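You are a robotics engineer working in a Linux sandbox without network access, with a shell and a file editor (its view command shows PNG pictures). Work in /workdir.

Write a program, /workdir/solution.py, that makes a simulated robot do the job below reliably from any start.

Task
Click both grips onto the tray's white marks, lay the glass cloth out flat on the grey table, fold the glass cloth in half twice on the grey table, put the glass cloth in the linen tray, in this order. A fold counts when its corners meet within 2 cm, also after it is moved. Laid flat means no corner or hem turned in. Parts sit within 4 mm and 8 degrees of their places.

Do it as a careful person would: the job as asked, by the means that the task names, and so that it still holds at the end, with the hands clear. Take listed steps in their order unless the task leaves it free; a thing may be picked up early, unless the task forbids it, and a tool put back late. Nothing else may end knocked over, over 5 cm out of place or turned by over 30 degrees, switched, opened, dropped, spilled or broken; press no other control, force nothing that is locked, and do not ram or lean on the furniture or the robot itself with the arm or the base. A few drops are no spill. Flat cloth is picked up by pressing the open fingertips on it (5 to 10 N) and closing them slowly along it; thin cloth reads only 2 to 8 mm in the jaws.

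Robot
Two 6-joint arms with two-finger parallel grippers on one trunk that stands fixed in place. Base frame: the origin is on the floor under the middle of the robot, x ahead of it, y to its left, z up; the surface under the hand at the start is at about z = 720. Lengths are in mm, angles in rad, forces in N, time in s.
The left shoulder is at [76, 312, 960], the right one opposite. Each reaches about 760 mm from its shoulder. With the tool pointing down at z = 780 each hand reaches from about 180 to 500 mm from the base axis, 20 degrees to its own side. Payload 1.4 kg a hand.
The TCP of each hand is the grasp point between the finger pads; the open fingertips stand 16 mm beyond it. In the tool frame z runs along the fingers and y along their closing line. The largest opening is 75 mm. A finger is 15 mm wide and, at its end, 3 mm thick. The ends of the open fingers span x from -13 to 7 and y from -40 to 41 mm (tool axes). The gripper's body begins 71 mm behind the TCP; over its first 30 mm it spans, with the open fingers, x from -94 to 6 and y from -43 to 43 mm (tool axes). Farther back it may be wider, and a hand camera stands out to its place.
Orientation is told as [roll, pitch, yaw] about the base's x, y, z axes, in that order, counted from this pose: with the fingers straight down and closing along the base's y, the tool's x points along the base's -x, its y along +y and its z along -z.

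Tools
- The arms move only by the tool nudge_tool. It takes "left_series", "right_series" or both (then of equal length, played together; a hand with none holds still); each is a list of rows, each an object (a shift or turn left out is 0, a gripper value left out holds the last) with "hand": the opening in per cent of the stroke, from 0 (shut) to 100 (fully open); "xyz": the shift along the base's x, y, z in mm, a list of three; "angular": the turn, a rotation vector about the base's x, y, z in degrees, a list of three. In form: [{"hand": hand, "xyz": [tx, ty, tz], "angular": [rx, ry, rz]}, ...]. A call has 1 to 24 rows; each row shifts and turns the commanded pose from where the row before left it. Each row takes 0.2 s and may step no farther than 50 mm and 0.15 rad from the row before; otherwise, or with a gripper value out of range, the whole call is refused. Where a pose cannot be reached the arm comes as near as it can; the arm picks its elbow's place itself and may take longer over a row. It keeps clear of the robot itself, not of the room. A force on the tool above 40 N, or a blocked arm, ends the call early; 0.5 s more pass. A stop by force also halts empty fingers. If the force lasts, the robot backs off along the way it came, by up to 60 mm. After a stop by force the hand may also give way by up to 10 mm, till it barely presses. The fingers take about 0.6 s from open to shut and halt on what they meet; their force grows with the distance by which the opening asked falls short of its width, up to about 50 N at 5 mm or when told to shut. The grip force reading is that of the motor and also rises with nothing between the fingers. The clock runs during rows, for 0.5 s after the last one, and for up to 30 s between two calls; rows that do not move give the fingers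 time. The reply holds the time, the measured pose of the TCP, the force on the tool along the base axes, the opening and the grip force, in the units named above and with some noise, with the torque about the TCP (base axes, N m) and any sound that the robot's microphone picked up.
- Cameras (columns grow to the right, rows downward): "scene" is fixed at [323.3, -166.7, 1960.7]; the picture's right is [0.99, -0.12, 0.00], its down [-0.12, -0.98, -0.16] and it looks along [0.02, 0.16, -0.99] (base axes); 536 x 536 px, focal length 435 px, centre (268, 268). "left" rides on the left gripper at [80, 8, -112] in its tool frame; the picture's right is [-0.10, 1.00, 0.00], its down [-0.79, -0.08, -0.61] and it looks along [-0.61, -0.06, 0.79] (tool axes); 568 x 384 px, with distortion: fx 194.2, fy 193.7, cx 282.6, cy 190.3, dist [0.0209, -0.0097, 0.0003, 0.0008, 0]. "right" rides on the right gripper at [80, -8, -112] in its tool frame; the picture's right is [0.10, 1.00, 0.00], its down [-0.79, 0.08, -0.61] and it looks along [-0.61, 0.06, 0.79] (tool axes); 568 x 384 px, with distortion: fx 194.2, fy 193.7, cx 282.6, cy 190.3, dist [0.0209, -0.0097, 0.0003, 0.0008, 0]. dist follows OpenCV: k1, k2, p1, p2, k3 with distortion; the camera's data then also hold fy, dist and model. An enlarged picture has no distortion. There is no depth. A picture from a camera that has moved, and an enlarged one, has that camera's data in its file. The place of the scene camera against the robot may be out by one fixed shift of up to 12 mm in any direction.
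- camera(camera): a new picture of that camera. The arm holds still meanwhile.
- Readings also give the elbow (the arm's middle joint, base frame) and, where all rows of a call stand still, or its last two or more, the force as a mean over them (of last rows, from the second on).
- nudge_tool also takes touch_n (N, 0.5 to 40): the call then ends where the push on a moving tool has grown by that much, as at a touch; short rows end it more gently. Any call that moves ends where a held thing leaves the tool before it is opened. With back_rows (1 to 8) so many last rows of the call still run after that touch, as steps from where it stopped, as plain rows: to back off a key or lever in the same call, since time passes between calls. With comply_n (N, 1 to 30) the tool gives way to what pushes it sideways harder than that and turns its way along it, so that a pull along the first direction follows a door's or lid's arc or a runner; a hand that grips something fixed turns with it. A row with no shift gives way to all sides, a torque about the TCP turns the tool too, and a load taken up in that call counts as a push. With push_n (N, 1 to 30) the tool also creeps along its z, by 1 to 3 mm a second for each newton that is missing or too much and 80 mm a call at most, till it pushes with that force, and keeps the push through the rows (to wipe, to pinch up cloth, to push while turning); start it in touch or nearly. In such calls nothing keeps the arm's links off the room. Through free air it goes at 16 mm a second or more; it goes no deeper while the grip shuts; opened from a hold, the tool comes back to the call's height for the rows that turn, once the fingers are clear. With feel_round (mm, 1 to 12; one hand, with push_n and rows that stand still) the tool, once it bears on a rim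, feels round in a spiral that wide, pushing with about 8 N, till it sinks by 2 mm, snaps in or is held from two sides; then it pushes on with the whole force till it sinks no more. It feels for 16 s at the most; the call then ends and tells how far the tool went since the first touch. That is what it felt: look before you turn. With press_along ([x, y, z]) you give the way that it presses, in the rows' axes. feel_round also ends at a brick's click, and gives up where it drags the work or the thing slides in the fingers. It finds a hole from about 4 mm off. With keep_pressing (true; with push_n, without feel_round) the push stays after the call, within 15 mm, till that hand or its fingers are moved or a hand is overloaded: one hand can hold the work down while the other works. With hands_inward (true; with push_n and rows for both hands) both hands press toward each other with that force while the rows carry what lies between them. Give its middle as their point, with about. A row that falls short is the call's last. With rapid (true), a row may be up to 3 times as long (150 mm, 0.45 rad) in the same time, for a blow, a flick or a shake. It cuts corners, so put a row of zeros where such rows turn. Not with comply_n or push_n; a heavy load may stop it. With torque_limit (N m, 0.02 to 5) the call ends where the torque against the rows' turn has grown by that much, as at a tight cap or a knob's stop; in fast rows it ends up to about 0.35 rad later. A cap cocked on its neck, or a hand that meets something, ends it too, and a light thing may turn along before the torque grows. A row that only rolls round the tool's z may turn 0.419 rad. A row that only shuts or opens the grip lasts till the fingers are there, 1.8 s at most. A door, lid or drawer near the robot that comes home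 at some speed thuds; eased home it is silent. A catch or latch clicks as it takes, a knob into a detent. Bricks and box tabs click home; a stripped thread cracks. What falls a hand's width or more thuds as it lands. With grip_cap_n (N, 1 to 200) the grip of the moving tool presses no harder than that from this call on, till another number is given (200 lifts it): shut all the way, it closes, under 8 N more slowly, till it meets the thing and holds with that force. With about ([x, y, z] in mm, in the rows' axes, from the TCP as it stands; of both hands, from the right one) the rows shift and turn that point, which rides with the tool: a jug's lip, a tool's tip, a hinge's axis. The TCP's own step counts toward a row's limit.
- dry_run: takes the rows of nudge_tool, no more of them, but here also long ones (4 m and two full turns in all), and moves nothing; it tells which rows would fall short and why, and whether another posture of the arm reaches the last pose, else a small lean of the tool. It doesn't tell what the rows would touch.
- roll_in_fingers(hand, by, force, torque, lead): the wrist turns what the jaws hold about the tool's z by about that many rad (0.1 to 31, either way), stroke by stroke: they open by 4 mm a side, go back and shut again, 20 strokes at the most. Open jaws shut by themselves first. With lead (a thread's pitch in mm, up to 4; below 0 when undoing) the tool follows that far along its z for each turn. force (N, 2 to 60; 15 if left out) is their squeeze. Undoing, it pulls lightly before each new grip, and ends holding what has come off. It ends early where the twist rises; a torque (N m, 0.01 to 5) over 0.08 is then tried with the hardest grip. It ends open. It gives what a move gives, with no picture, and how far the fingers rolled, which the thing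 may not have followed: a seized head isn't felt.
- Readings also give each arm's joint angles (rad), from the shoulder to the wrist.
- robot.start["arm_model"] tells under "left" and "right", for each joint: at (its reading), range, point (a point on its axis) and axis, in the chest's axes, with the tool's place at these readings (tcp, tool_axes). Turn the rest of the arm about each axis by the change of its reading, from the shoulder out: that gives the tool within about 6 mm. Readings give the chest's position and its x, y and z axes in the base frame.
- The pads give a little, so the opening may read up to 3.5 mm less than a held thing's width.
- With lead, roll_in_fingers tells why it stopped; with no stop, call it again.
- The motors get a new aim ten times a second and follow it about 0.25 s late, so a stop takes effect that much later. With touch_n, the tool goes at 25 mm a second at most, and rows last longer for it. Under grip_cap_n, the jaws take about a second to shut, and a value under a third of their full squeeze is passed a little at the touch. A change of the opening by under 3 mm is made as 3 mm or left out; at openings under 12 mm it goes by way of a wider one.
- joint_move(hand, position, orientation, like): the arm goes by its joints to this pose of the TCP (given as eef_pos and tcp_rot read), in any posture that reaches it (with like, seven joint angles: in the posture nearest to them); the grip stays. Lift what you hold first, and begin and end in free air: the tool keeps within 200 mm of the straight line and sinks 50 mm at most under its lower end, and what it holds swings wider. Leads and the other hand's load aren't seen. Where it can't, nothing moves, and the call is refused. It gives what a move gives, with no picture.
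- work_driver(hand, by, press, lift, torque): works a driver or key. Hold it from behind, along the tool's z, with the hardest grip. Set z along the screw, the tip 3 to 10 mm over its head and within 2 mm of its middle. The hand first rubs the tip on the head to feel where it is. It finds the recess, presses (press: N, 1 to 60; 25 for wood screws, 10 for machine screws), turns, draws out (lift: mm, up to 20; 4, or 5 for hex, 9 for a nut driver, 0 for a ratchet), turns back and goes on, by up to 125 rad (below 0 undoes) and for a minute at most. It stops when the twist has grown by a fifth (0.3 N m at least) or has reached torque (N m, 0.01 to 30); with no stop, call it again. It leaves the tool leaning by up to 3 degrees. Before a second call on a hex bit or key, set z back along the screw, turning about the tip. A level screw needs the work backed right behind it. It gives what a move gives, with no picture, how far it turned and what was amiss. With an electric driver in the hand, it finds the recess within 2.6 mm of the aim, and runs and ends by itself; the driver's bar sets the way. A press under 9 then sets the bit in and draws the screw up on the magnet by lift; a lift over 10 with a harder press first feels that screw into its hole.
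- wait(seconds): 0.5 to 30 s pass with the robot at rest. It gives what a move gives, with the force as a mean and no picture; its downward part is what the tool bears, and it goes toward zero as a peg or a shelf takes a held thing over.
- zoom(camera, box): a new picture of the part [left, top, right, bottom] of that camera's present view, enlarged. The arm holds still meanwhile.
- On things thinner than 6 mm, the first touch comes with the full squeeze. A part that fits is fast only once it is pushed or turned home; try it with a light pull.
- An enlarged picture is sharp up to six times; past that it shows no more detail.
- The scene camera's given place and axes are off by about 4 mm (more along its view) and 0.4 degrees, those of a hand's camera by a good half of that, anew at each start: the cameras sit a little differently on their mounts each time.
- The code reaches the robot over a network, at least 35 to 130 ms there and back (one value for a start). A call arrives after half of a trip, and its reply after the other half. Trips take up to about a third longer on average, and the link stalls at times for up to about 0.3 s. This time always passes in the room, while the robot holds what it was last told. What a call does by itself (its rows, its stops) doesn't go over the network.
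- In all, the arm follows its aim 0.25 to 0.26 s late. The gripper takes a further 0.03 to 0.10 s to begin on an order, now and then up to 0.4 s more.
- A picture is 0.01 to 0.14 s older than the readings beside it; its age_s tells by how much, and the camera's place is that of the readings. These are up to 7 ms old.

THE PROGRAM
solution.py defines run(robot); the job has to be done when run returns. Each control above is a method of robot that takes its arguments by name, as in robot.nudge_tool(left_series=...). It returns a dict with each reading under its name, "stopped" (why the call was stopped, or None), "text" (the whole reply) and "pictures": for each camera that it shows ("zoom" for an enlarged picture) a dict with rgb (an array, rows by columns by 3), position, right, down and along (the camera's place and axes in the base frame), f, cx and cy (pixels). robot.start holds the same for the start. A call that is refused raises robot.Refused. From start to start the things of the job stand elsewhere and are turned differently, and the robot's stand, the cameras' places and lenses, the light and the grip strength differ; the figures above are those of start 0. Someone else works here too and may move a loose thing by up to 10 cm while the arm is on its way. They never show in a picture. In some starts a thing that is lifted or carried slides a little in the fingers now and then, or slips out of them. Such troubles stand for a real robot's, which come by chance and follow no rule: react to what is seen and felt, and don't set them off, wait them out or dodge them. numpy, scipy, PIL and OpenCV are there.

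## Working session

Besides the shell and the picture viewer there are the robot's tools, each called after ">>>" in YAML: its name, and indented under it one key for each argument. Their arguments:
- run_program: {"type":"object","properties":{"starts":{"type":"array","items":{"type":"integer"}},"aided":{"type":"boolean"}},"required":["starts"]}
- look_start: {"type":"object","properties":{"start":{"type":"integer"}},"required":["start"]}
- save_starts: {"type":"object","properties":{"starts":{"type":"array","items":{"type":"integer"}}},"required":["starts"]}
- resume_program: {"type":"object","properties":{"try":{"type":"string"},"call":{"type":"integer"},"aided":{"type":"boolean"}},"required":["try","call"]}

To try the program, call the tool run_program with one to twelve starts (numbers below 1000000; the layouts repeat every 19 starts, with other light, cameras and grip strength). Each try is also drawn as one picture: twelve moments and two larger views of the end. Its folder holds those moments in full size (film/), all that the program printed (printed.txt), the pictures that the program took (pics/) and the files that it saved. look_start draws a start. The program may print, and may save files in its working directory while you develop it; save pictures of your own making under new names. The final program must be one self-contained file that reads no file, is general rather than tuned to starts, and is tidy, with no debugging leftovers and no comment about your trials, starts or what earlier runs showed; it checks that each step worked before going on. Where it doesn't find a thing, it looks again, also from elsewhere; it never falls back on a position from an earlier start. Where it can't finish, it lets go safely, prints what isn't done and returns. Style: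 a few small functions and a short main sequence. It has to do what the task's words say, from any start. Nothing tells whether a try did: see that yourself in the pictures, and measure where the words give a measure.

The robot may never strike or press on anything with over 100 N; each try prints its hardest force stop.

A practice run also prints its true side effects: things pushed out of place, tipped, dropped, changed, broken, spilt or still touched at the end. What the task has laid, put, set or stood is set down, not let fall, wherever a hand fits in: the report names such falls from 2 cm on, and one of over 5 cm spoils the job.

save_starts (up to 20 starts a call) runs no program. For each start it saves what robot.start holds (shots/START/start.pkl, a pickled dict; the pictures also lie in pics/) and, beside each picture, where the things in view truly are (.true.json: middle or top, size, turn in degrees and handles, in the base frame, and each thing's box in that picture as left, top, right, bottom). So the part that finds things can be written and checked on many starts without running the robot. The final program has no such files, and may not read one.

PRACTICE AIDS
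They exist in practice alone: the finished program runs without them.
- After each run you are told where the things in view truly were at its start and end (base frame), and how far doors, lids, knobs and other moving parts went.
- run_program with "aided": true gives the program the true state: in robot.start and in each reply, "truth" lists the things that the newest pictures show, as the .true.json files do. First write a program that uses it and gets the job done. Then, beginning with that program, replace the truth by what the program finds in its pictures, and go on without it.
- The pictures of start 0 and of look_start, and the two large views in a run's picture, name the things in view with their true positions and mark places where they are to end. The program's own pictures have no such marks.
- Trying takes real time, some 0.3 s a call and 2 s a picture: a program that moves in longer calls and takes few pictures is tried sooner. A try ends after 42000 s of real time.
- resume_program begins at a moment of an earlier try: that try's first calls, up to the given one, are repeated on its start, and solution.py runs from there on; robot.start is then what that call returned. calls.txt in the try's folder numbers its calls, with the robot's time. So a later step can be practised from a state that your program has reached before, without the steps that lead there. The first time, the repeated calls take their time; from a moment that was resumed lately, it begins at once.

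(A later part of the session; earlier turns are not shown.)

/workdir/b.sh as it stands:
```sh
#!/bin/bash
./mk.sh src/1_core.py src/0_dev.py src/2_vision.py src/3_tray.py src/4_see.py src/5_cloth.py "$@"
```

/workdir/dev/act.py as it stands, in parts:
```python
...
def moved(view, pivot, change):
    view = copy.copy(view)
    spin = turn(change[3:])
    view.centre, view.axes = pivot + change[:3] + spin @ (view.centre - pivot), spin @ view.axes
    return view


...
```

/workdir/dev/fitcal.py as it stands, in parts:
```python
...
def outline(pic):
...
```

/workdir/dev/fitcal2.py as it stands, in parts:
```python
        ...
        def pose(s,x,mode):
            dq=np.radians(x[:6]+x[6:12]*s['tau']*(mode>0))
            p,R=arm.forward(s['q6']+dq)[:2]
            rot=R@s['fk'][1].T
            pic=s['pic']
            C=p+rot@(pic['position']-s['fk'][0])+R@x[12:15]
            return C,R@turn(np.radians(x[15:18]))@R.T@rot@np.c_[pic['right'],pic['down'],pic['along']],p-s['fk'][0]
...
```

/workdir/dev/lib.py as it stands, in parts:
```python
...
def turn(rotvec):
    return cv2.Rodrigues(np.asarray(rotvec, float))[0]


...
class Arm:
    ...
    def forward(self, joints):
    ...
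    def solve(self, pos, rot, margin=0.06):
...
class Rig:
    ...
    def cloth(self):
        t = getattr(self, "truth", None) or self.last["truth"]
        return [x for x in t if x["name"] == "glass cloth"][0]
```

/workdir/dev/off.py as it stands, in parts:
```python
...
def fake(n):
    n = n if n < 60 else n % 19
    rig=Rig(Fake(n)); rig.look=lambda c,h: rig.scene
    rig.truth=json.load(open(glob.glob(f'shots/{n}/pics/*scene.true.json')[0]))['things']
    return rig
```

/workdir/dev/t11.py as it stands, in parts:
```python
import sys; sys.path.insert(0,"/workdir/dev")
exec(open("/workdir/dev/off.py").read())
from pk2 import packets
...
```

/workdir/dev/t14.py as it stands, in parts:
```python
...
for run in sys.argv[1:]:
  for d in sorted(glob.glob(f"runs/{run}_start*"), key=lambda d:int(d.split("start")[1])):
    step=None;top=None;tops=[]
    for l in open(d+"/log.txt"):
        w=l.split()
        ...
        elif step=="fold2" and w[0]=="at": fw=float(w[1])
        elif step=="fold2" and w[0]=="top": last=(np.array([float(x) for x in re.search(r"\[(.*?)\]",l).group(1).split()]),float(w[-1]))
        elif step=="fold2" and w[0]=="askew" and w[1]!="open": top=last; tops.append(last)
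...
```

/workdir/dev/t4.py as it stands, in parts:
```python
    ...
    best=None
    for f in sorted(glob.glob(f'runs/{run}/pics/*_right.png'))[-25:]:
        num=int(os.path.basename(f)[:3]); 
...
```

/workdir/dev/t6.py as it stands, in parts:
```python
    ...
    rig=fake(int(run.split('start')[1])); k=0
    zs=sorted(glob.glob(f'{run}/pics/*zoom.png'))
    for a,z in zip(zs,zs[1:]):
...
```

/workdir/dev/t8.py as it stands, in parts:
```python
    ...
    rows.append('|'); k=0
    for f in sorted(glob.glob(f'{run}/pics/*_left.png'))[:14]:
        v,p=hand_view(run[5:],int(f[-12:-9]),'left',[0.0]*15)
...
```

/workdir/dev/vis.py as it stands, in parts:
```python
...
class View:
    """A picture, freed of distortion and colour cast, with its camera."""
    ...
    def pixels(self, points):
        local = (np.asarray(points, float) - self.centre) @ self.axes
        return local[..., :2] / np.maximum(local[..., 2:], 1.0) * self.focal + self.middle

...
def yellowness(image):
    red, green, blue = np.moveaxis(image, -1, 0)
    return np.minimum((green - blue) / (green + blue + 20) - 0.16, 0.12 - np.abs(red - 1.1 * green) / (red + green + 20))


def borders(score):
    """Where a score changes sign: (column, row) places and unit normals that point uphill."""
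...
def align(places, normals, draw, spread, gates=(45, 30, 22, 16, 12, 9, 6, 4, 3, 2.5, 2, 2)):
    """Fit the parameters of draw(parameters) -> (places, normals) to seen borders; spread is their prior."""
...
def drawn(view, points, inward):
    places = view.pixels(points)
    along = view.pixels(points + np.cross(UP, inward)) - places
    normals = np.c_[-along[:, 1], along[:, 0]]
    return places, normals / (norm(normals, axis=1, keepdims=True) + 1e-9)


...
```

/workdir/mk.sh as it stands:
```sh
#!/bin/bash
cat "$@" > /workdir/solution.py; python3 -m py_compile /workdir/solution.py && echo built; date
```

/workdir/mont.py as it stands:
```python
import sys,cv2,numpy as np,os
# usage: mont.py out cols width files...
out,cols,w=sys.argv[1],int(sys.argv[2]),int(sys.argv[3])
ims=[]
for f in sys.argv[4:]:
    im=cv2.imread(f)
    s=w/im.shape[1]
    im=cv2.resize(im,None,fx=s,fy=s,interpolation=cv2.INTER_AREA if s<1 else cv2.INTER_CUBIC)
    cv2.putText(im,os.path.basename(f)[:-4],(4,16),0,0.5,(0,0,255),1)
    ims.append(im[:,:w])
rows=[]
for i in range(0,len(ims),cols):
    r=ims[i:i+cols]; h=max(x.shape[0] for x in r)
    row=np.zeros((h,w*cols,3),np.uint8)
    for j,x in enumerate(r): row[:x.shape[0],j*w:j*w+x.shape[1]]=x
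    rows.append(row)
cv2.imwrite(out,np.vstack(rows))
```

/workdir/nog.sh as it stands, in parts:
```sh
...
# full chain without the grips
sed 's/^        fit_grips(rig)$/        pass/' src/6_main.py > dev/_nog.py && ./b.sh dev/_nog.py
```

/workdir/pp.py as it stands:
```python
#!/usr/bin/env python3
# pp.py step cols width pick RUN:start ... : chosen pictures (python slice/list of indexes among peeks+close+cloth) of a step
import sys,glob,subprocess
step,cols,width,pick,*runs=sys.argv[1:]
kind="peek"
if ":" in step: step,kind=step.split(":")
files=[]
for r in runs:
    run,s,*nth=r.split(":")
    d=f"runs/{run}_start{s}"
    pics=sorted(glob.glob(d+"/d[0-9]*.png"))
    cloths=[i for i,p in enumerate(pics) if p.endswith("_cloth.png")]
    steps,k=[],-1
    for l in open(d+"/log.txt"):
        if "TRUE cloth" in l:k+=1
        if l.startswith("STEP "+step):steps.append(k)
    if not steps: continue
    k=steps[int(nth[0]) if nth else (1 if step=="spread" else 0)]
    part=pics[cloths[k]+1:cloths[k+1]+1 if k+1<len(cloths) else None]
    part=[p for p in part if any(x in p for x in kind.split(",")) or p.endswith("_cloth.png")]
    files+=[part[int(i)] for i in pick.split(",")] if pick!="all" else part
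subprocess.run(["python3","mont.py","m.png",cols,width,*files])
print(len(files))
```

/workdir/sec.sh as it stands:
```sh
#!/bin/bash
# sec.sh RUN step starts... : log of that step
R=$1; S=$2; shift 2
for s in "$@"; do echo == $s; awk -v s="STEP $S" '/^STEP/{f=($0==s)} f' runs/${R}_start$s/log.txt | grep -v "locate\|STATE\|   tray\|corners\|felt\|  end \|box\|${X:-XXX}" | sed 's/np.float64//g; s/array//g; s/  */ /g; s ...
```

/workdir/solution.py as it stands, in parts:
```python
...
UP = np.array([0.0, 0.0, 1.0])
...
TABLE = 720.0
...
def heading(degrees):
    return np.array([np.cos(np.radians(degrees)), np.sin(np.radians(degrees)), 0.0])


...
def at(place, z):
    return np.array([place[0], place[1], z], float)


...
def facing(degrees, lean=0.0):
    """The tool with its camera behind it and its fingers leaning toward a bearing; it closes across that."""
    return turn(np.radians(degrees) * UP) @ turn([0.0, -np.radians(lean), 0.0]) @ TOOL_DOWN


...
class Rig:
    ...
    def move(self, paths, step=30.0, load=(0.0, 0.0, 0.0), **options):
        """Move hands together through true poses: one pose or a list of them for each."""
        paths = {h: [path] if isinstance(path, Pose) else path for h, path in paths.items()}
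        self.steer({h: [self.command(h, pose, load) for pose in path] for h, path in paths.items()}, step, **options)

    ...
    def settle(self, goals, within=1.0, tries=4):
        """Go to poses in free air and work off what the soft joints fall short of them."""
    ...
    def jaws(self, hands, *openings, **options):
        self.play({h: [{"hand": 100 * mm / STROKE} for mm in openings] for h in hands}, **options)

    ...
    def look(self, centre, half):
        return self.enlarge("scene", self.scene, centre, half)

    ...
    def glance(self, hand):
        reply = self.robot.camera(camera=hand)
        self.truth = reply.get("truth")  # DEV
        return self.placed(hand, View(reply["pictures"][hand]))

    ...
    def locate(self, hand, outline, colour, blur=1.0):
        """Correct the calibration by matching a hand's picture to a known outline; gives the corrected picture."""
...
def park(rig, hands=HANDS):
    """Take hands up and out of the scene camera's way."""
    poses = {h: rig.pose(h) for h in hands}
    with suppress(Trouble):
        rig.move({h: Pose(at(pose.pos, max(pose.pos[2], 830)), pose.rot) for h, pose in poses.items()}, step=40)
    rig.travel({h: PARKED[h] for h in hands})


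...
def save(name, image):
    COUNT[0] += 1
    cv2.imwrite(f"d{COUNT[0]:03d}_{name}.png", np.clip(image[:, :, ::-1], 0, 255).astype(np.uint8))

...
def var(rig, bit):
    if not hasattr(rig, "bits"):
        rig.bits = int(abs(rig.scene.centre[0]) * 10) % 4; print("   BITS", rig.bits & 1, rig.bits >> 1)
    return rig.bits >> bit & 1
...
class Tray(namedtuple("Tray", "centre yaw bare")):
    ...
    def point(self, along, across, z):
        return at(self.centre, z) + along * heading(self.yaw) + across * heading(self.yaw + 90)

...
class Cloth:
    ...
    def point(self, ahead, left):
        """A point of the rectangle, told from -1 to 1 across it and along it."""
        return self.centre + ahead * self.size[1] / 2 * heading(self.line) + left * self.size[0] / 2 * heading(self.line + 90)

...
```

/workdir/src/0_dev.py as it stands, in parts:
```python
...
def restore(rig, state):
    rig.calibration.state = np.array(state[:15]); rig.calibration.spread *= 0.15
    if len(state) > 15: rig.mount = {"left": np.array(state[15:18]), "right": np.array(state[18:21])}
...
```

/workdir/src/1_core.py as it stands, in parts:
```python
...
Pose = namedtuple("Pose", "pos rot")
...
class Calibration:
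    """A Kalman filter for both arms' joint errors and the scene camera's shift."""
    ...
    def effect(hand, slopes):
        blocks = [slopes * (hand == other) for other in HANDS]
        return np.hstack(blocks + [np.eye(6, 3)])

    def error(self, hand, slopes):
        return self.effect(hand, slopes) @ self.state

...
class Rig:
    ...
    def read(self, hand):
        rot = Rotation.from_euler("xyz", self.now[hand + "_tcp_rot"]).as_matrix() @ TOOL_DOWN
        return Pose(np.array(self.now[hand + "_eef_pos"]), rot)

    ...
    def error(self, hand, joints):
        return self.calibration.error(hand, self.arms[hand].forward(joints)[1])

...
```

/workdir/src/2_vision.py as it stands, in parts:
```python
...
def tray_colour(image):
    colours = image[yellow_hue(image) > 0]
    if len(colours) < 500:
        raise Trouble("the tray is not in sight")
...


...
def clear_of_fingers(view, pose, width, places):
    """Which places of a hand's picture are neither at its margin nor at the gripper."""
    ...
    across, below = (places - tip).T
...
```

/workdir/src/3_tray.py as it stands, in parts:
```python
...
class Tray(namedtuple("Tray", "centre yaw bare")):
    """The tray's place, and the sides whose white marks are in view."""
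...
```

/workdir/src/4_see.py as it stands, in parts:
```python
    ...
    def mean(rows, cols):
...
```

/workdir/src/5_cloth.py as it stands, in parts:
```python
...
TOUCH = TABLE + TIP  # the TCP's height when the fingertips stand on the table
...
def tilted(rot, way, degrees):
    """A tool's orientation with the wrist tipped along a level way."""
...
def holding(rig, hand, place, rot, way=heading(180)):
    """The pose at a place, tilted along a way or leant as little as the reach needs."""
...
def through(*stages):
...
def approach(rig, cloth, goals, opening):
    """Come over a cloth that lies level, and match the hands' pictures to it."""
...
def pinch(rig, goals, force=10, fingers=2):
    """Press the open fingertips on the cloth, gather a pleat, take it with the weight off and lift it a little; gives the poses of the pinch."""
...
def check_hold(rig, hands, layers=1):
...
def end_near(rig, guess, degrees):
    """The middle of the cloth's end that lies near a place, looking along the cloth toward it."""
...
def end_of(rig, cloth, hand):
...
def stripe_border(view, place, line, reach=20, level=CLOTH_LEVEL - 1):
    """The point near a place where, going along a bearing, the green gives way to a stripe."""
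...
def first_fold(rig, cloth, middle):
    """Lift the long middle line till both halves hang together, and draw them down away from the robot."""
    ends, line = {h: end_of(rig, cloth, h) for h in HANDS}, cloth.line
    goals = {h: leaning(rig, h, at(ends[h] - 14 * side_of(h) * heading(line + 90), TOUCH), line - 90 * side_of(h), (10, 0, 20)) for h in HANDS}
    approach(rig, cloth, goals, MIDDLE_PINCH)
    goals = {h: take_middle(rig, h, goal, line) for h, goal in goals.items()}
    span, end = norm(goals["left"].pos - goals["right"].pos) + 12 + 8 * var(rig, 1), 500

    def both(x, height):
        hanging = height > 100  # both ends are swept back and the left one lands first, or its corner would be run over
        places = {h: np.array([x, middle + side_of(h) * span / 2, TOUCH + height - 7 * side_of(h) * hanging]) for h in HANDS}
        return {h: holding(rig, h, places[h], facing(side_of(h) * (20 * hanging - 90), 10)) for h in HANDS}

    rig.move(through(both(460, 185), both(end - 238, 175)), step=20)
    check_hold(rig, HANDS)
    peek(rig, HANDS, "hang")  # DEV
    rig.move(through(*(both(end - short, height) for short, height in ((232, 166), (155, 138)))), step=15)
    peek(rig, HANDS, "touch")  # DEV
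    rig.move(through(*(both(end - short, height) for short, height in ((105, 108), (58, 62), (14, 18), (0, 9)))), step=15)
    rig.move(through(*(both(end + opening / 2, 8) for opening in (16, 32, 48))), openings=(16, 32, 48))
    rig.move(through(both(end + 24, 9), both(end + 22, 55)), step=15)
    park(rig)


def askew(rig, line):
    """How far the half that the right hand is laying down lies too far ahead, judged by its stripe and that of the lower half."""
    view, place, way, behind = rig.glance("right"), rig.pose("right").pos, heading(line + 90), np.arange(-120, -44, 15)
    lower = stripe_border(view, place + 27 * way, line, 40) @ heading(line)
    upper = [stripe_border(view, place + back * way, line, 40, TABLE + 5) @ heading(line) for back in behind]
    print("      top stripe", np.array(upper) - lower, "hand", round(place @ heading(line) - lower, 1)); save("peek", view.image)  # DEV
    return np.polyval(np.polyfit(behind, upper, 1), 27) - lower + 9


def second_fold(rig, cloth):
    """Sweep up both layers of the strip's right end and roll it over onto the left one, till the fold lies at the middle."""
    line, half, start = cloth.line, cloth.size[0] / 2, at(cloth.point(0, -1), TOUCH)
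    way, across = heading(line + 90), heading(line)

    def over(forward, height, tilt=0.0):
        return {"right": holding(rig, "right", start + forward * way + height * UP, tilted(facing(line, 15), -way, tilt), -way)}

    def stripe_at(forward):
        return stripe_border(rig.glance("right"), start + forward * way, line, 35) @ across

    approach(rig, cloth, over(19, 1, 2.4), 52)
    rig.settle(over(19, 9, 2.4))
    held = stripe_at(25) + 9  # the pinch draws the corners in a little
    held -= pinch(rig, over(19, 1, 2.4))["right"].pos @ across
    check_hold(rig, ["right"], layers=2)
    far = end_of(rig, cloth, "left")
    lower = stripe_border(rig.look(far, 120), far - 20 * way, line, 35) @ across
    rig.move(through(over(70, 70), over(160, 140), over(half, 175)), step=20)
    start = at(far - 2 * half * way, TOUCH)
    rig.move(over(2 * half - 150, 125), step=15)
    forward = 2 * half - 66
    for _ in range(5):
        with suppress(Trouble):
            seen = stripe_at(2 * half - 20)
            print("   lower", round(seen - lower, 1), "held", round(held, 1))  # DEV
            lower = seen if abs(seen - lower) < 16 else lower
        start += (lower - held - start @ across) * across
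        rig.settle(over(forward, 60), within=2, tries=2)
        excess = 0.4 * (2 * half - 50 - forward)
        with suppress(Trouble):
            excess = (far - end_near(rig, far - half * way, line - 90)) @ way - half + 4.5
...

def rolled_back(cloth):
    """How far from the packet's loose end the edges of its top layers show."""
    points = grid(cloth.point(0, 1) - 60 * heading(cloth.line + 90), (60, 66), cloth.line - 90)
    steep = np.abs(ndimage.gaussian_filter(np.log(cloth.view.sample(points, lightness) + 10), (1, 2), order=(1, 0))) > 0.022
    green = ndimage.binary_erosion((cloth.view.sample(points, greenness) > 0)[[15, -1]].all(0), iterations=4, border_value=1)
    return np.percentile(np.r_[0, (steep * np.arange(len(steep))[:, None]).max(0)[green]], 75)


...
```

View /workdir/m.png

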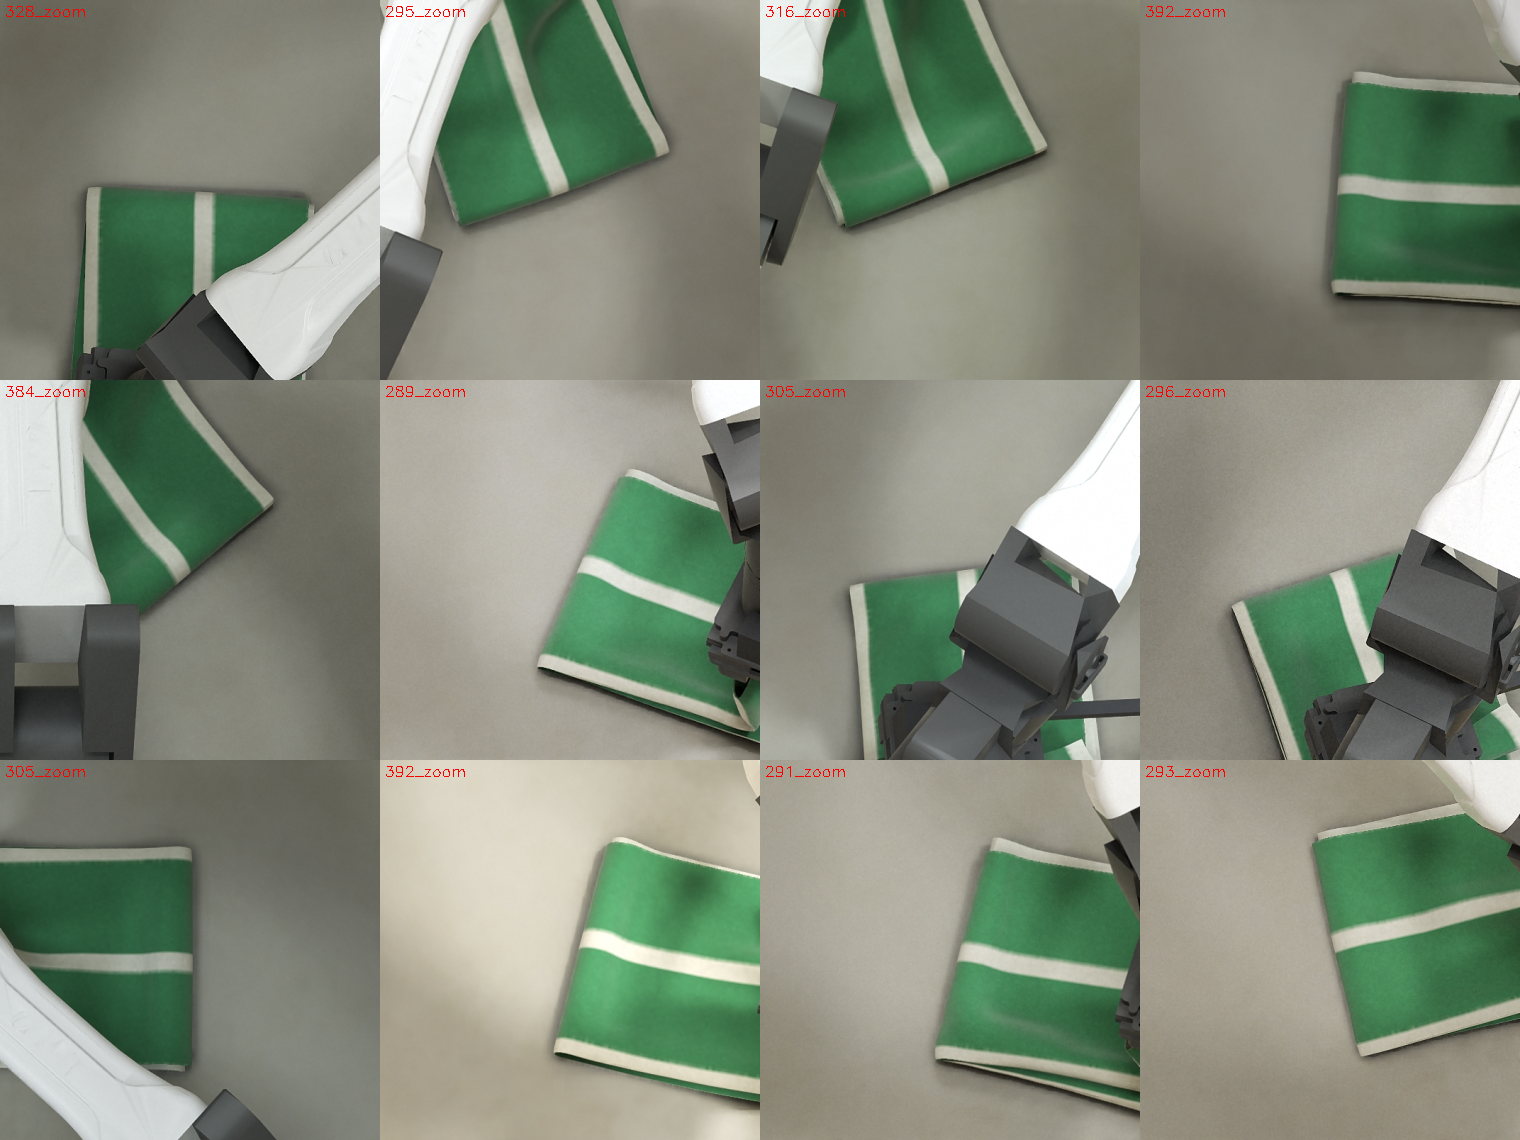

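```bash
cd /workdir && cat dev/off.py; cat runs/164_start79/pics/395_right.json; ls runs/164_start79/pics | grep true | head -3; W=200 ./sec.sh 163 fold2 78; W=200 ./sec.sh 164 fold2 78
```

```text
# offline helper: load the sources with a fake robot made from a saved start
import sys,pickle,json,glob,builtins,os
os.chdir('/workdir')
for f in ('1_core','0_dev','2_vision','3_tray','4_see','5_cloth','6_main'): exec(open(f'src/{f}.py').read())
def save(*a): pass
class Fake:
    def __init__(s,n): s.start=pickle.load(open(f'shots/{n}/start.pkl','rb'))
def fake(n):
    n = n if n < 60 else n % 19
    rig=Rig(Fake(n)); rig.look=lambda c,h: rig.scene
    rig.truth=json.load(open(glob.glob(f'shots/{n}/pics/*scene.true.json')[0]))['things']
    return rig
{"position": [321.2, 90.9, 834.7], "right": [-0.1303, 0.9909, -0.034], "down": [0.5407, 0.0999, 0.8353], "along": [0.8311, 0.0904, -0.5487], "f": 194.2, "cx": 282.6, "cy": 190.3, "fy": 193.7, "dist": [0.0209, -0.0097, 0.0003, 0.0008, 0], "model": "radial", "age_s": 0.017}== 78
STEP fold2
 peek pressed [[436, -315, 737]] c0 [344 171 723] 0-3 [ 4 490 0] 1-2 [ 2 495 0] 0-1 [-6 -2 2] 3-2 [-8 3 2]
 peek gathered [[436, -311, 738]] c0 [344 160 723] 0-3 [ -2 488 1] 1-2 [ -5 493 0] 0-1 [-5 -1 2] 3-2 [-8 4 1]
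 shut [([1.8, 1. , 3.2])]
 peek pinched [4.0] [[433, -314, 756]] c0 [344 150 723] 0-3 [ -6 481 2] 1-2 [-12 485 0] 0-1 [-5 -2 2] 3-2 [-11 2 0]
 lower 1.8 held 2.7
 at -66 excess 14.5
 lower -2.5 held 2.7
 holding right [427.4 97.8 796.5] 0 5
 at -46 excess 0.5
 holding right [427.5 103.8 754.5] 0 5
 top stripe [-15. -12. -9.8 -6.2 -3.5 -1.5] hand 0.5
 askew 20.0
 top stripe [-25. -23.7 -23. -21.5 -19.2 -18.5] hand -27.0
 askew -2.9
 top stripe [-22.3 -21. -20.3 -18.5 -14.5 -9.8] hand -23.3
 askew open 8.8
 holding right [411.8 153.6 747.5] 7 5
 holding right [411.8 159.6 771.5] 7 10
 holding right [411.8 159.6 806.5] 7 10
 T [[359, 201, 723], [364, 202, 721], [347, 136, 728], [336, 145, 739]] 0.27 770.0  [ 5.5 68.5 18. 62.6 66.3 66. ] {}
== 78
STEP fold2
 peek pressed [[439, -315, 737]] c0 [346 173 723] 0-3 [ 4 490 0] 1-2 [ 1 495 0] 0-1 [-6 0 2] 3-2 [-9 5 2]
 peek gathered [[440, -311, 738]] c0 [346 160 724] 0-3 [ -3 490 2] 1-2 [ -6 494 -1] 0-1 [-6 1 3] 3-2 [-9 5 0]
 shut [([1.9, 1.7, 3. ])]
 peek pinched [4.6] [[436, -314, 754]] c0 [346 156 724] 0-3 [ -6 485 3] 1-2 [-11 488 0] 0-1 [-5 0 3] 3-2 [-10 3 0]
 lower 1.8 held 2.3
 at -66 excess 15.5
 lower -1.0 held 2.3
 holding right [432.3 102.4 796.5] 0 5
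 at -44 excess 1.5
 holding right [432.4 108.4 754.5] 0 5
 top stripe [-14. -11.5 -9. -6. -4.5 -4.2] hand -4.8
 askew 16.0
 holding right [419.5 102.5 796.5] 0 5
 holding right [419.6 108.5 754.5] 0 5
 top stripe [-18. -18. -18.5 -17.2 -17.5 -15.5] hand -12.2
 askew -5.3
 holding right [423.8 102.5 796.5] 0 5
 holding right [423.8 108.5 754.5] 0 5
 top stripe [-12.7 -12.7 -13. -12.5 -11.2 -5.2] hand -4.2
 askew 6.6
 top stripe [-36.5 -36.2 -36.2 -34. -34.5 -32.5] hand -30.0
 askew open -20.3
 holding right [423.9 114.5 771.5] 0 5
 holding right [423.9 114.5 806.5] 7 0
 T [[334, 141, 724], [340, 141, 721], [349, 141, 738], [339, 149, 727]] 0.26 742.0  [ 6.7 19.2 16.9 9.9 20.5 10. ] {}
 rolled 29.0
```

```bash
cd /workdir && cat > dev/t15.py <<'E'
exec(open('/workdir/dev/off.py').read())
import re
from PIL import Image
print=builtins.print
def load(p):
    j=json.load(open(p[:-4]+".json")); j["rgb"]=np.array(Image.open(p).convert("RGB")); return View(j)
CAM=np.array([[0.10,1.0,0.0],[-0.79,0.08,-0.61],[-0.61,0.06,0.79]]).T
u,_,vt=np.linalg.svd(CAM); CAM=u@vt
for run in sys.argv[1:]:
  for d in sorted(glob.glob(f"runs/{run}_start*")):
    pics=sorted(glob.glob(d+"/pics/*.png")); names=[p.split("/")[-1] for p in pics]
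    idx=[i for i in range(len(names)-7) if names[i].endswith("right.png") and all(n.endswith("zoom.png") for n in names[i+1:i+6]) and names[i+6].endswith("left.png")]
    if not idx: continue
    i=j=idx[-1]
    while not names[i].endswith("zoom.png"): i-=1
    L=open(d+"/log.txt").read().split("STEP fold2")
    tl=[l for l in L[0].split("\n") if l.startswith("   tray")][-1]
    c=[float(x) for x in re.search(r"\[(.*?)\]",tl).group(1).split()]; yaw=float(tl.split("]")[1].split()[0])
    tray=Tray(np.array(c),yaw,())
    st=[l for l in L[1].split("\n") if l.startswith("STATE")][0]; st=eval(st[st.index("["):st.rindex("]")+1])
    tops=[l.strip() for l in L[1].split("\n") if "top stripe" in l]
    rig=fake(int(d.split("start")[1])); restore(rig,st); arm=rig.arms["right"]
    print(d)
    for k,p in enumerate(pics[i+1:j+1]):
        v=load(p); rot=v.axes@CAM.T; read=Pose(v.centre-rot@[80,-8,-112],rot)
        joints=arm.solve(read)[0]; slopes=arm.forward(joints)[1]; err=rig.calibration.error("right",slopes)
        v=v.moved(read.pos,np.r_[rot@rig.mount["right"],0,0,0]).moved(read.pos,err); pose=Pose(read.pos+err[:3],turn(err[3:])@rot)
        places,normals=borders(yellowness(v.image)); clear=clear_of_fingers(v,pose,4,places)
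        E=rig.calibration.effect("right",slopes); before=E@np.diag(np.r_[Calibration.DRIFT,Calibration.DRIFT,2,2,1]**2*2)@E.T
        pts,tan=tray.outline(v)
        ch,after,fit=align(places[clear],normals[clear],lambda c:drawn(v.moved(pose.pos,c),pts,tan),before)
        print("  pose",pose.pos,"chg",ch[:3],np.degrees(ch[3:]),"sd",np.sqrt(np.diag(after))[:3],fit,tops[k][10:] if k<len(tops) else "")
E
python3 dev/t15.py 164
```

```text
runs/164_start61
  pose [424.   52.6 754.9] chg [ 4.1 -3.9 -1. ] [-0.4 -0.8 -0.2] sd [2.2 2.3 2.3] 262  [-16.7 -17.5 -18.5 -19.2 -19.7 -20. ] hand -6.2
  pose [436.2  50.2 757.4] chg [ 3.  -4.  -1.7] [-0.4 -0.8 -0.1] sd [2.2 2.3 2.4] 269  [-12.7 -12.7 -12.5 -12.2 -11.7 -10.7] hand 5.0
  pose [433.2  50.4 754.3] chg [ 4.  -4.8 -1.7] [-0.5 -0.8 -0.2] sd [2.2 2.4 2.4] 237  [-13.  -13.  -12.8 -12.5 -12.  -11. ] hand 2.5
runs/164_start63
  pose [422.7 119.2 751.2] chg [ 5.3 -8.5 -1.6] [-1.1 -0.4 -1. ] sd [2.6 2.7 2.1] 256  [ 1.5  4.3  6.8  8.   9.5 10.5] hand -9.0
  pose [407.6 118.9 753.8] chg [ 5.9 -7.6 -1.7] [-0.9 -0.7 -1. ] sd [2.6 2.8 2.4] 228  [-1.8 -2.5 -4.8 -6.8 -5.5 -5. ] hand -21.0
  pose [408.2 119.5 756. ] chg [ 5.5 -7.5 -1.9] [-1.  -0.7 -0.8] sd [2.6 2.9 2.5] 226 
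runs/164_start64
  pose [436.9 118.3 755.9] chg [-2.2 -1.4 -1.5] [-0.4  0.4  0.1] sd [3.4 5.2 3. ] 35  [-14.  -10.5  -8.7  -8.   -7.   -5.5] hand 0.8
  pose [427.2 118.5 750.4] chg [-2.5 -1.9 -1.7] [-0.5  0.4  0.2] sd [3.5 5.1 2.9] 40  [-20.5 -19.5 -19.2 -17.8 -16.2 -12.8] hand -6.0
  pose [427.9 119.2 751.5] chg [-2.3 -2.6 -1.8] [-0.6  0.5  0.1] sd [3.3 4.  2.9] 44 
runs/164_start65
  pose [430.7  73.2 755. ] chg [-3.9 -2.3 -2.2] [-0.6  0.7  0.2] sd [3.1 5.1 3. ] 38  [-15.  -14.5 -14.  -13.  -12.   -9.5] hand -6.5
  pose [428.9  70.  752. ] chg [-4.3 -2.6 -2.4] [-0.7  0.7  0.3] sd [3.2 5.1 2.9] 39  [-15.8 -15.  -14.5 -13.5 -12.8 -11. ] hand -9.3
runs/164_start70
  pose [439.5 145.  760.7] chg [  5.9 -18.   -5.3] [-2.8  0.9 -1.6] sd [2.3 2.5 2.1] 308  [-16.8 -13.5 -10.   -7.5  -4.8  -3.5] hand 1.0
  pose [421.3 141.3 754.7] chg [  4.9 -18.8  -5.8] [-3.   1.  -1.6] sd [2.6 2.6 1.9] 307  [-22.5 -21.8 -20.  -18.5 -16.8 -15. ] hand -19.0
  pose [419.7 140.7 753.8] chg [  5.5 -19.1  -4.8] [-3.   0.9 -1.6] sd [2.6 2.6 1.9] 307  [-22.8 -21.8 -20.2 -18.8 -17.5 -15.8] hand -19.5
runs/164_start71
  pose [428.3  46.5 754.4] chg [  2.7 -15.9  -3.9] [-2.4  0.7 -1.4] sd [2.3 2.4 2.4] 245  [-15.5 -15.2 -14.5 -13.7 -12.8 -11.2] hand -3.7
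  pose [428.   45.8 753.3] chg [  2.6 -16.   -3.9] [-2.3  0.7 -1.4] sd [2.3 2.4 2.4] 243  [-15.8 -15.5 -15.  -14.2 -13.5 -12.2] hand -4.5
runs/164_start73
  pose [426.7 142.9 757. ] chg [  5.6 -18.9  -6.6] [-2.8  0.9 -1.9] sd [2.4 2.7 2.3] 278  [-17.5 -16.5 -15.5 -13.8 -12.2 -10.5] hand -7.0
  pose [419.3 139.8 752.2] chg [  5.4 -18.5  -5.5] [-2.7  0.9 -2.1] sd [2.6 2.8 2.2] 242  [-20.5 -19.8 -18.8 -18.  -16.8 -15.5] hand -12.3
  pose [419.8 139.3 752.1] chg [  5.4 -18.3  -5.3] [-2.7  0.9 -2. ] sd [2.6 2.8 2.2] 253  [-20.5 -19.8 -18.8 -17.8 -16.8 -15.5] hand -12.3
runs/164_start76
  pose [431.6  69.5 755.4] chg [  0.7 -14.4  -4.1] [-2.6  1.  -1.2] sd [2.3 3.1 2.7] 195  [-15.  -14.5 -14.5 -13.8 -13.  -12.5] hand -10.0
  pose [431.9  70.5 757.5] chg [  0.4 -14.6  -4.6] [-2.7  1.  -1.2] sd [2.3 3.1 2.7] 193  [-15.8 -15.2 -15.  -14.2 -13.7 -13. ] hand -10.8
runs/164_start78
  pose [432.3 110.4 755. ] chg [  3.3 -16.5  -4.8] [-2.6  0.8 -1.4] sd [2.4 2.7 2.4] 226  [-14.  -11.5  -9.   -6.   -4.5  -4.2] hand -4.8
  pose [420.6 111.8 756.4] chg [  4.2 -18.2  -4.6] [-2.8  0.7 -1.4] sd [2.5 2.4 2.3] 249  [-18.  -18.  -18.5 -17.2 -17.5 -15.5] hand -12.2
  pose [423.5 110.1 752.4] chg [  3.8 -17.   -3.9] [-2.8  0.8 -1.3] sd [2.5 2.7 2.4] 223  [-12.7 -12.7 -13.  -12.5 -11.2  -5.2] hand -4.2
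  pose [421.9 107.2 750.6] chg [  3.3 -17.4  -4.4] [-2.8  0.8 -1.3] sd [2.5 2.6 2.3] 229  [-36.5 -36.2 -36.2 -34.  -34.5 -32.5] hand -30.0
runs/164_start79
  pose [428.1 103.1 756.2] chg [  1.8 -10.2  -5. ] [-1.7 -0.2 -0.4] sd [2.4 2.6 2.4] 244  [-12.  -11.5 -11.   -9.2  -6.   -1.3] hand -1.8
  pose [411.6 101.8 757.8] chg [ 1.5 -9.4 -4.4] [-1.6 -0.2 -0.4] sd [2.5 2.6 2.4] 229  [-15.2 -15.5 -16.2 -16.8 -16.2  -6.5] hand -19.5
  pose [411.2 100.4 750.4] chg [ 0.8 -9.5 -5. ] [-1.7 -0.1 -0.3] sd [2.6 2.7 2.3] 211 
runs/164_start80
  pose [421.3  54.6 755.9] chg [ 1.3 -6.5 -2.7] [-1.1 -0.3 -0.2] sd [2.3 2.3 2.4] 258  [-10.5 -11.5 -12.8 -13.8 -14.7 -15.8] hand -10.5
  pose [432.7  54.6 754.6] chg [ 1.2 -6.7 -3. ] [-1.1 -0.3 -0.1] sd [2.2 2.3 2.3] 272  [-8.  -8.5 -9.  -9.2 -9.5 -9.5] hand 1.5
  pose [428.5  51.8 750.8] chg [ 0.6 -6.7 -3.1] [-1.  -0.1 -0.2] sd [2.3 2.4 2.3] 262  [ -9.3  -9.8 -10.2 -10.5 -10.7 -10.8] hand -4.8
runs/164_start81
  pose [426.7  63.  756.6] chg [  5.2 -15.4  -2.6] [-2.3  0.6 -1.8] sd [2.3 3.  2.7] 198  [-17.  -15.  -13.8 -12.  -10.5  -9. ] hand -8.2
  pose [420.1  64.4 756.9] chg [  5.1 -15.4  -2.4] [-2.3  0.6 -1.8] sd [2.3 3.  2.6] 200  [-17.5 -16.5 -16.  -14.2 -16.  -15.5] hand -12.5
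  pose [423.4  64.7 756.5] chg [  4.9 -15.2  -2.6] [-2.2  0.6 -1.7] sd [2.3 3.  2.6] 204  [-17.5 -16.8 -16.2 -13.5 -15.  -14.2] hand -7.5
  pose [420.3  60.9 751.8] chg [  4.3 -15.   -2.3] [-2.3  0.7 -1.7] sd [2.4 3.  2.6] 193 
```

```bash
cd /workdir && python3 - <<'E'
s=open('dev/t15.py').read()
s=s.replace('    print(d)\n','    rec=[]\n').replace('        print("  pose"','        rec.append((pose.pos,ch,fit))\n        if 0: print("  pose"')
s+='''
    pl=[l for l in L[1].split("\\n") if "peek pressed" in l][0]; g=[np.array([float(x) for x in re.split(r"[ ,]+",t.strip())]) for t in re.findall(r"\\[+([-0-9 ,]+)\\]",pl)]
    hand0,c0,c3,c2=g[0],g[1],g[1]-g[2],g[1]-g[2]-g[5]
    if "STEP uncurl" not in L[1]: continue
    tl=[l for l in L[1].split("STEP uncurl")[1].split("\\n") if "TRUE cloth" in l][0]; C=np.array(eval(tl[tl.index("[["):tl.index("]]")+2]))
    t0=[l for l in L[1].split("\\n") if "TRUE cloth" in l][0]; C0=np.array(eval(t0[t0.index("[["):t0.index("]]")+2])); C=C-C[0]+C0[0]
    held=[float(l.split()[3]) for l in L[1].split("\\n") if l.startswith("   lower")][0]
    line=[float(l.split("]")[2].split()[0]) for l in L[0].split("\\n") if l.startswith("   box")][-1]
    p,ch,fit=rec[-2]; p2,ch2,_=rec[-1]
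    print(d[5:],"line",line,"held",held,"pinch hand-c3,c2",hand0[0]-c3[0],hand0[0]-c2[0],"release",(p[0]+ch[0]-C[3,0]).round(1),(p[0]+ch[0]-C[2,0]).round(1),"diff",(p[0]+ch[0]-C[2:,0].mean()-hand0[0]+(c2+c3)[0]/2).round(1),"uncorr",(p[0]-C[2:,0].mean()-hand0[0]+(c2+c3)[0]/2).round(1),"open shift",(p2-p)[0].round(1),fit)
'''
open('dev/t16.py','w').write(s)
E
python3 dev/t16.py 163 164
```

```text
163_start63 line 0.1 held 6.2 pinch hand-c3,c2 70.0 62.0 release 53.9 46.9 diff -15.6 uncorr -21.1 open shift -2.3 244
163_start64 line -0.8 held 2.7 pinch hand-c3,c2 91.0 83.0 release 65.0 59.0 diff -25.0 uncorr -20.3 open shift -2.6 53
163_start65 line -0.2 held 3.9 pinch hand-c3,c2 82.0 71.0 release 73.8 62.8 diff -8.2 uncorr -6.4 open shift -2.1 194
163_start67 line -0.3 held 9.3 pinch hand-c3,c2 71.0 62.0 release 65.7 58.7 diff -4.3 uncorr -9.0 open shift -3.4 298
163_start68 line -0.5 held 11.7 pinch hand-c3,c2 92.0 84.0 release 87.6 78.6 diff -4.9 uncorr -9.6 open shift 1.9 195
163_start70 line 0.0 held 1.8 pinch hand-c3,c2 87.0 77.0 release 52.9 43.9 diff -33.6 uncorr -39.0 open shift -0.3 298
163_start71 line 0.6 held 9.0 pinch hand-c3,c2 93.0 86.0 release 84.8 80.8 diff -6.7 uncorr -10.3 open shift -3.0 250
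163_start73 line 2.0 held 9.9 pinch hand-c3,c2 71.0 63.0 release 54.8 44.8 diff -17.2 uncorr -19.6 open shift -1.3 203
163_start76 line -1.0 held 7.4 pinch hand-c3,c2 94.0 86.0 release 77.9 73.9 diff -14.1 uncorr -15.0 open shift -1.3 195
163_start77 line -0.1 held 8.5 pinch hand-c3,c2 80.0 74.0 release 88.9 83.9 diff 9.4 uncorr 12.0 open shift -2.2 239
163_start78 line -0.4 held 2.7 pinch hand-c3,c2 96.0 88.0 release 68.2 64.2 diff -25.8 uncorr -28.3 open shift -0.3 196
164_start61 line -0.1 held 8.3 pinch hand-c3,c2 91.0 82.0 release 91.2 83.2 diff 0.7 uncorr -2.3 open shift -3.0 269
164_start63 line 0.3 held 4.9 pinch hand-c3,c2 73.0 67.0 release 38.5 62.5 diff -19.5 uncorr -25.4 open shift 0.6 228
164_start64 line -0.8 held -0.2 pinch hand-c3,c2 93.0 85.0 release 73.7 66.7 diff -18.8 uncorr -16.3 open shift 0.6 40
164_start65 line 0.6 held 6.5 pinch hand-c3,c2 79.0 69.0 release 66.8 56.8 diff -12.2 uncorr -8.3 open shift -1.8 38
164_start70 line 0.0 held 0.5 pinch hand-c3,c2 86.0 76.0 release 66.1 58.1 diff -18.9 uncorr -23.7 open shift -1.6 307
164_start71 line 0.5 held 4.0 pinch hand-c3,c2 96.0 82.0 release 90.0 75.0 diff -6.5 uncorr -9.2 open shift -0.3 245
164_start73 line -1.1 held 7.5 pinch hand-c3,c2 76.0 66.0 release 61.7 49.7 diff -15.3 uncorr -20.7 open shift 0.5 242
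164_start76 line -1.4 held 9.3 pinch hand-c3,c2 94.0 83.0 release 82.3 73.3 diff -10.7 uncorr -11.4 open shift 0.3 195
164_start78 line -0.5 held 2.3 pinch hand-c3,c2 97.0 88.0 release 87.3 80.3 diff -8.7 uncorr -12.5 open shift -1.6 223
164_start79 line 0.5 held 8.9 pinch hand-c3,c2 82.0 73.0 release 77.1 70.1 diff -3.9 uncorr -5.4 open shift -0.4 229
164_start80 line -0.1 held 9.6 pinch hand-c3,c2 78.0 67.0 release 81.9 71.9 diff 4.4 uncorr 3.2 open shift -4.2 272
164_start81 line 0.0 held 5.8 pinch hand-c3,c2 80.0 70.0 release 59.3 68.3 diff -11.2 uncorr -16.1 open shift -3.2 204
```

```bash
cd /workdir && cp -r src src_old14 && python3 - <<'E'
s=open('src/5_cloth.py').read()
s=s.replace(" + 12 + 8 * var(rig, 1), 500"," + 12, 500")
a=s.index("def askew("); b=s.index("def rolled_back(")
s=s[:a]+'''def askew(rig, line):
    """How far the half that the right hand is laying down lies too far ahead, judged by its stripe and that of the lower half."""
    view, place, way, behind = rig.glance("right"), rig.pose("right").pos, heading(line + 90), np.arange(-130, -54, 15)
    lower = stripe_border(view, place + 20 * way, line, 40) @ heading(line)
    upper = [stripe_border(view, place + back * way, line, 40, TABLE + 5) @ heading(line) for back in behind]
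    print("      top stripe", np.array(upper) - lower, "hand", round(place @ heading(line) - lower, 1)); save("peek", view.image)  # DEV
    return np.polyval(np.polyfit(behind, upper, 1), 20) - lower + 9


def second_fold(rig, cloth, tray):
    """Sweep up both layers of the strip's right end and roll it over onto the left one, till the fold lies at the middle."""
    line, half, start = cloth.line, cloth.size[0] / 2, at(cloth.point(0, -1), TOUCH)
    way, across = heading(line + 90), heading(line)

    def over(forward, height, tilt=0.0):
        return {"right": holding(rig, "right", start + forward * way + height * UP, tilted(facing(line, 15), -way, tilt), -way)}

    def stripe_at(forward):
        return stripe_border(rig.glance("right"), start + forward * way, line, 35) @ across

    approach(rig, cloth, over(19, 1, 2.4), 52)
    rig.settle(over(19, 9, 2.4))
    held = stripe_at(25) + 9  # the pinch draws the corners in a little
    held -= pinch(rig, over(19, 1, 2.4))["right"].pos @ across
    check_hold(rig, ["right"], layers=2)
    far = end_of(rig, cloth, "left")
    lower = stripe_border(rig.look(far, 120), far - 20 * way, line, 35) @ across
    rig.move(through(over(70, 70), over(160, 140), over(half, 175)), step=20)
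    start = at(far - 2 * half * way, TOUCH)
    start += (lower - held - start @ across) * across
    rig.move(through(over(2 * half - 150, 125), over(2 * half - 100, 80)), step=15)
    with suppress(Trouble):
        rig.locate("right", tray.outline, yellowness)
    forward = 2 * half - 76
    for _ in range(5):
        with suppress(Trouble):
            seen = stripe_at(2 * half - 20)
            print("   lower", round(seen - lower, 1), "held", round(held, 1))  # DEV
            lower = seen if abs(seen - lower) < 16 else lower
        start += (lower - held - start @ across) * across
        rig.settle(over(forward, 57), within=2, tries=2)
        excess = 0.4 * (2 * half - 60 - forward)
        with suppress(Trouble):
            excess = (far - end_near(rig, far - half * way, line - 90)) @ way - half + 4.5
        print("   at", round(forward - 2 * half), "excess", round(excess, 1))  # DEV
        if excess < 4:
            break
        forward += np.clip(1.4 * excess, 6, 25)
    for tries_left in (2, 1, 0):
        rig.settle(over(forward + 17, 15), within=2, tries=1)
        miss = 0.0
        with suppress(Trouble):
            miss = np.clip(askew(rig, line), -16, 16)
        print("   askew", round(miss, 1))  # DEV
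        if abs(miss) < 4 or not tries_left:
            break
        rig.move(over(forward - 30, 92), step=15)
        start -= 0.8 * miss * across
        rig.move(over(forward - 30, 92))
        rig.settle(over(forward, 57), within=2, tries=2)
    rig.jaws(["right"], 14, 34, 34)
    rig.move(through(over(forward + 23, 32), over(forward + 23, 70)), step=10)
    park(rig, ["right"])


'''+s[b:]
open('src/5_cloth.py','w').write(s)
s=open('src/6_main.py').read()
s=s.replace("second_fold(rig, cloth)","second_fold(rig, cloth, tray)")
open('src/6_main.py','w').write(s)
E
cat > strip.py <<'E'
#!/usr/bin/env python3
# builds the final solution.py from src/, without the DEV lines
import re, py_compile
text = "".join(open(f"/workdir/src/{n}.py").read() for n in ("1_core", "2_vision", "3_tray", "4_see", "5_cloth", "6_main"))
text = "".join(l for l in text.splitlines(True) if not l.rstrip().endswith("# DEV"))
text = re.sub(r"\n{4,}", "\n\n\n", text)
open("/workdir/solution.py", "w").write(text)
py_compile.compile("/workdir/solution.py", doraise=True)
print("stripped", len(text.splitlines()))
E
chmod +x strip.py; ./strip.py; python3 -m pyflakes solution.py 2>&1 | head; ./b.sh src/6_main.py; ./pp.py fold2 3 520 3 164:64 164:65 164:70
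```

```text
stripped 1401
python3.13: No module named pyflakes
built
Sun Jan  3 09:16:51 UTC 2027
3
```

View /workdir/m.png

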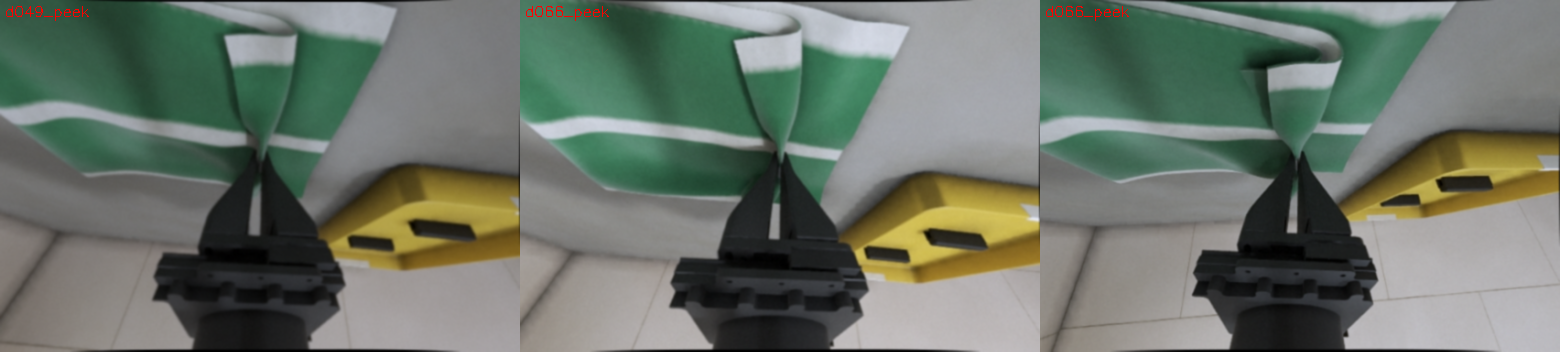

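```bash
cd /workdir && python3 - <<'E'
s=open('dev/t15.py').read()
s=s.replace('        print("  pose"','''        if k==0 and d[-2:] in("64","65","70"):
            im=v.image.copy()
            for q in places[clear]: im[int(q[1]+.5),int(q[0]+.5)]=(0,0,255)
            for q in v.moved(pose.pos,ch).pixels(pts):
                if 0<=q[0]<567 and 0<=q[1]<383: im[int(q[1]+.5),int(q[0]+.5)]=(255,0,0)
            cv2.imwrite(f"/tmp/q{d[-2:]}.png",np.clip(im[130:340,300:,::-1],0,255).astype(np.uint8)); print(tray_colour(v.image), v.image[230,450])
        if 0: print("  pose"''')
open('/tmp/t.py','w').write(s)
E
python3 /tmp/t.py 164 | grep -v runs; python3 mont.py m.png 3 520 /tmp/q64.png /tmp/q65.png /tmp/q70.png
```

```text
[167.7 149.5  65.8] [181.1 163.3  68.3]
[198.3 180.   82.9] [206.6 190.3  96.1]
[170.3 152.3  70.5] [147.4 121.2  50.2]
```

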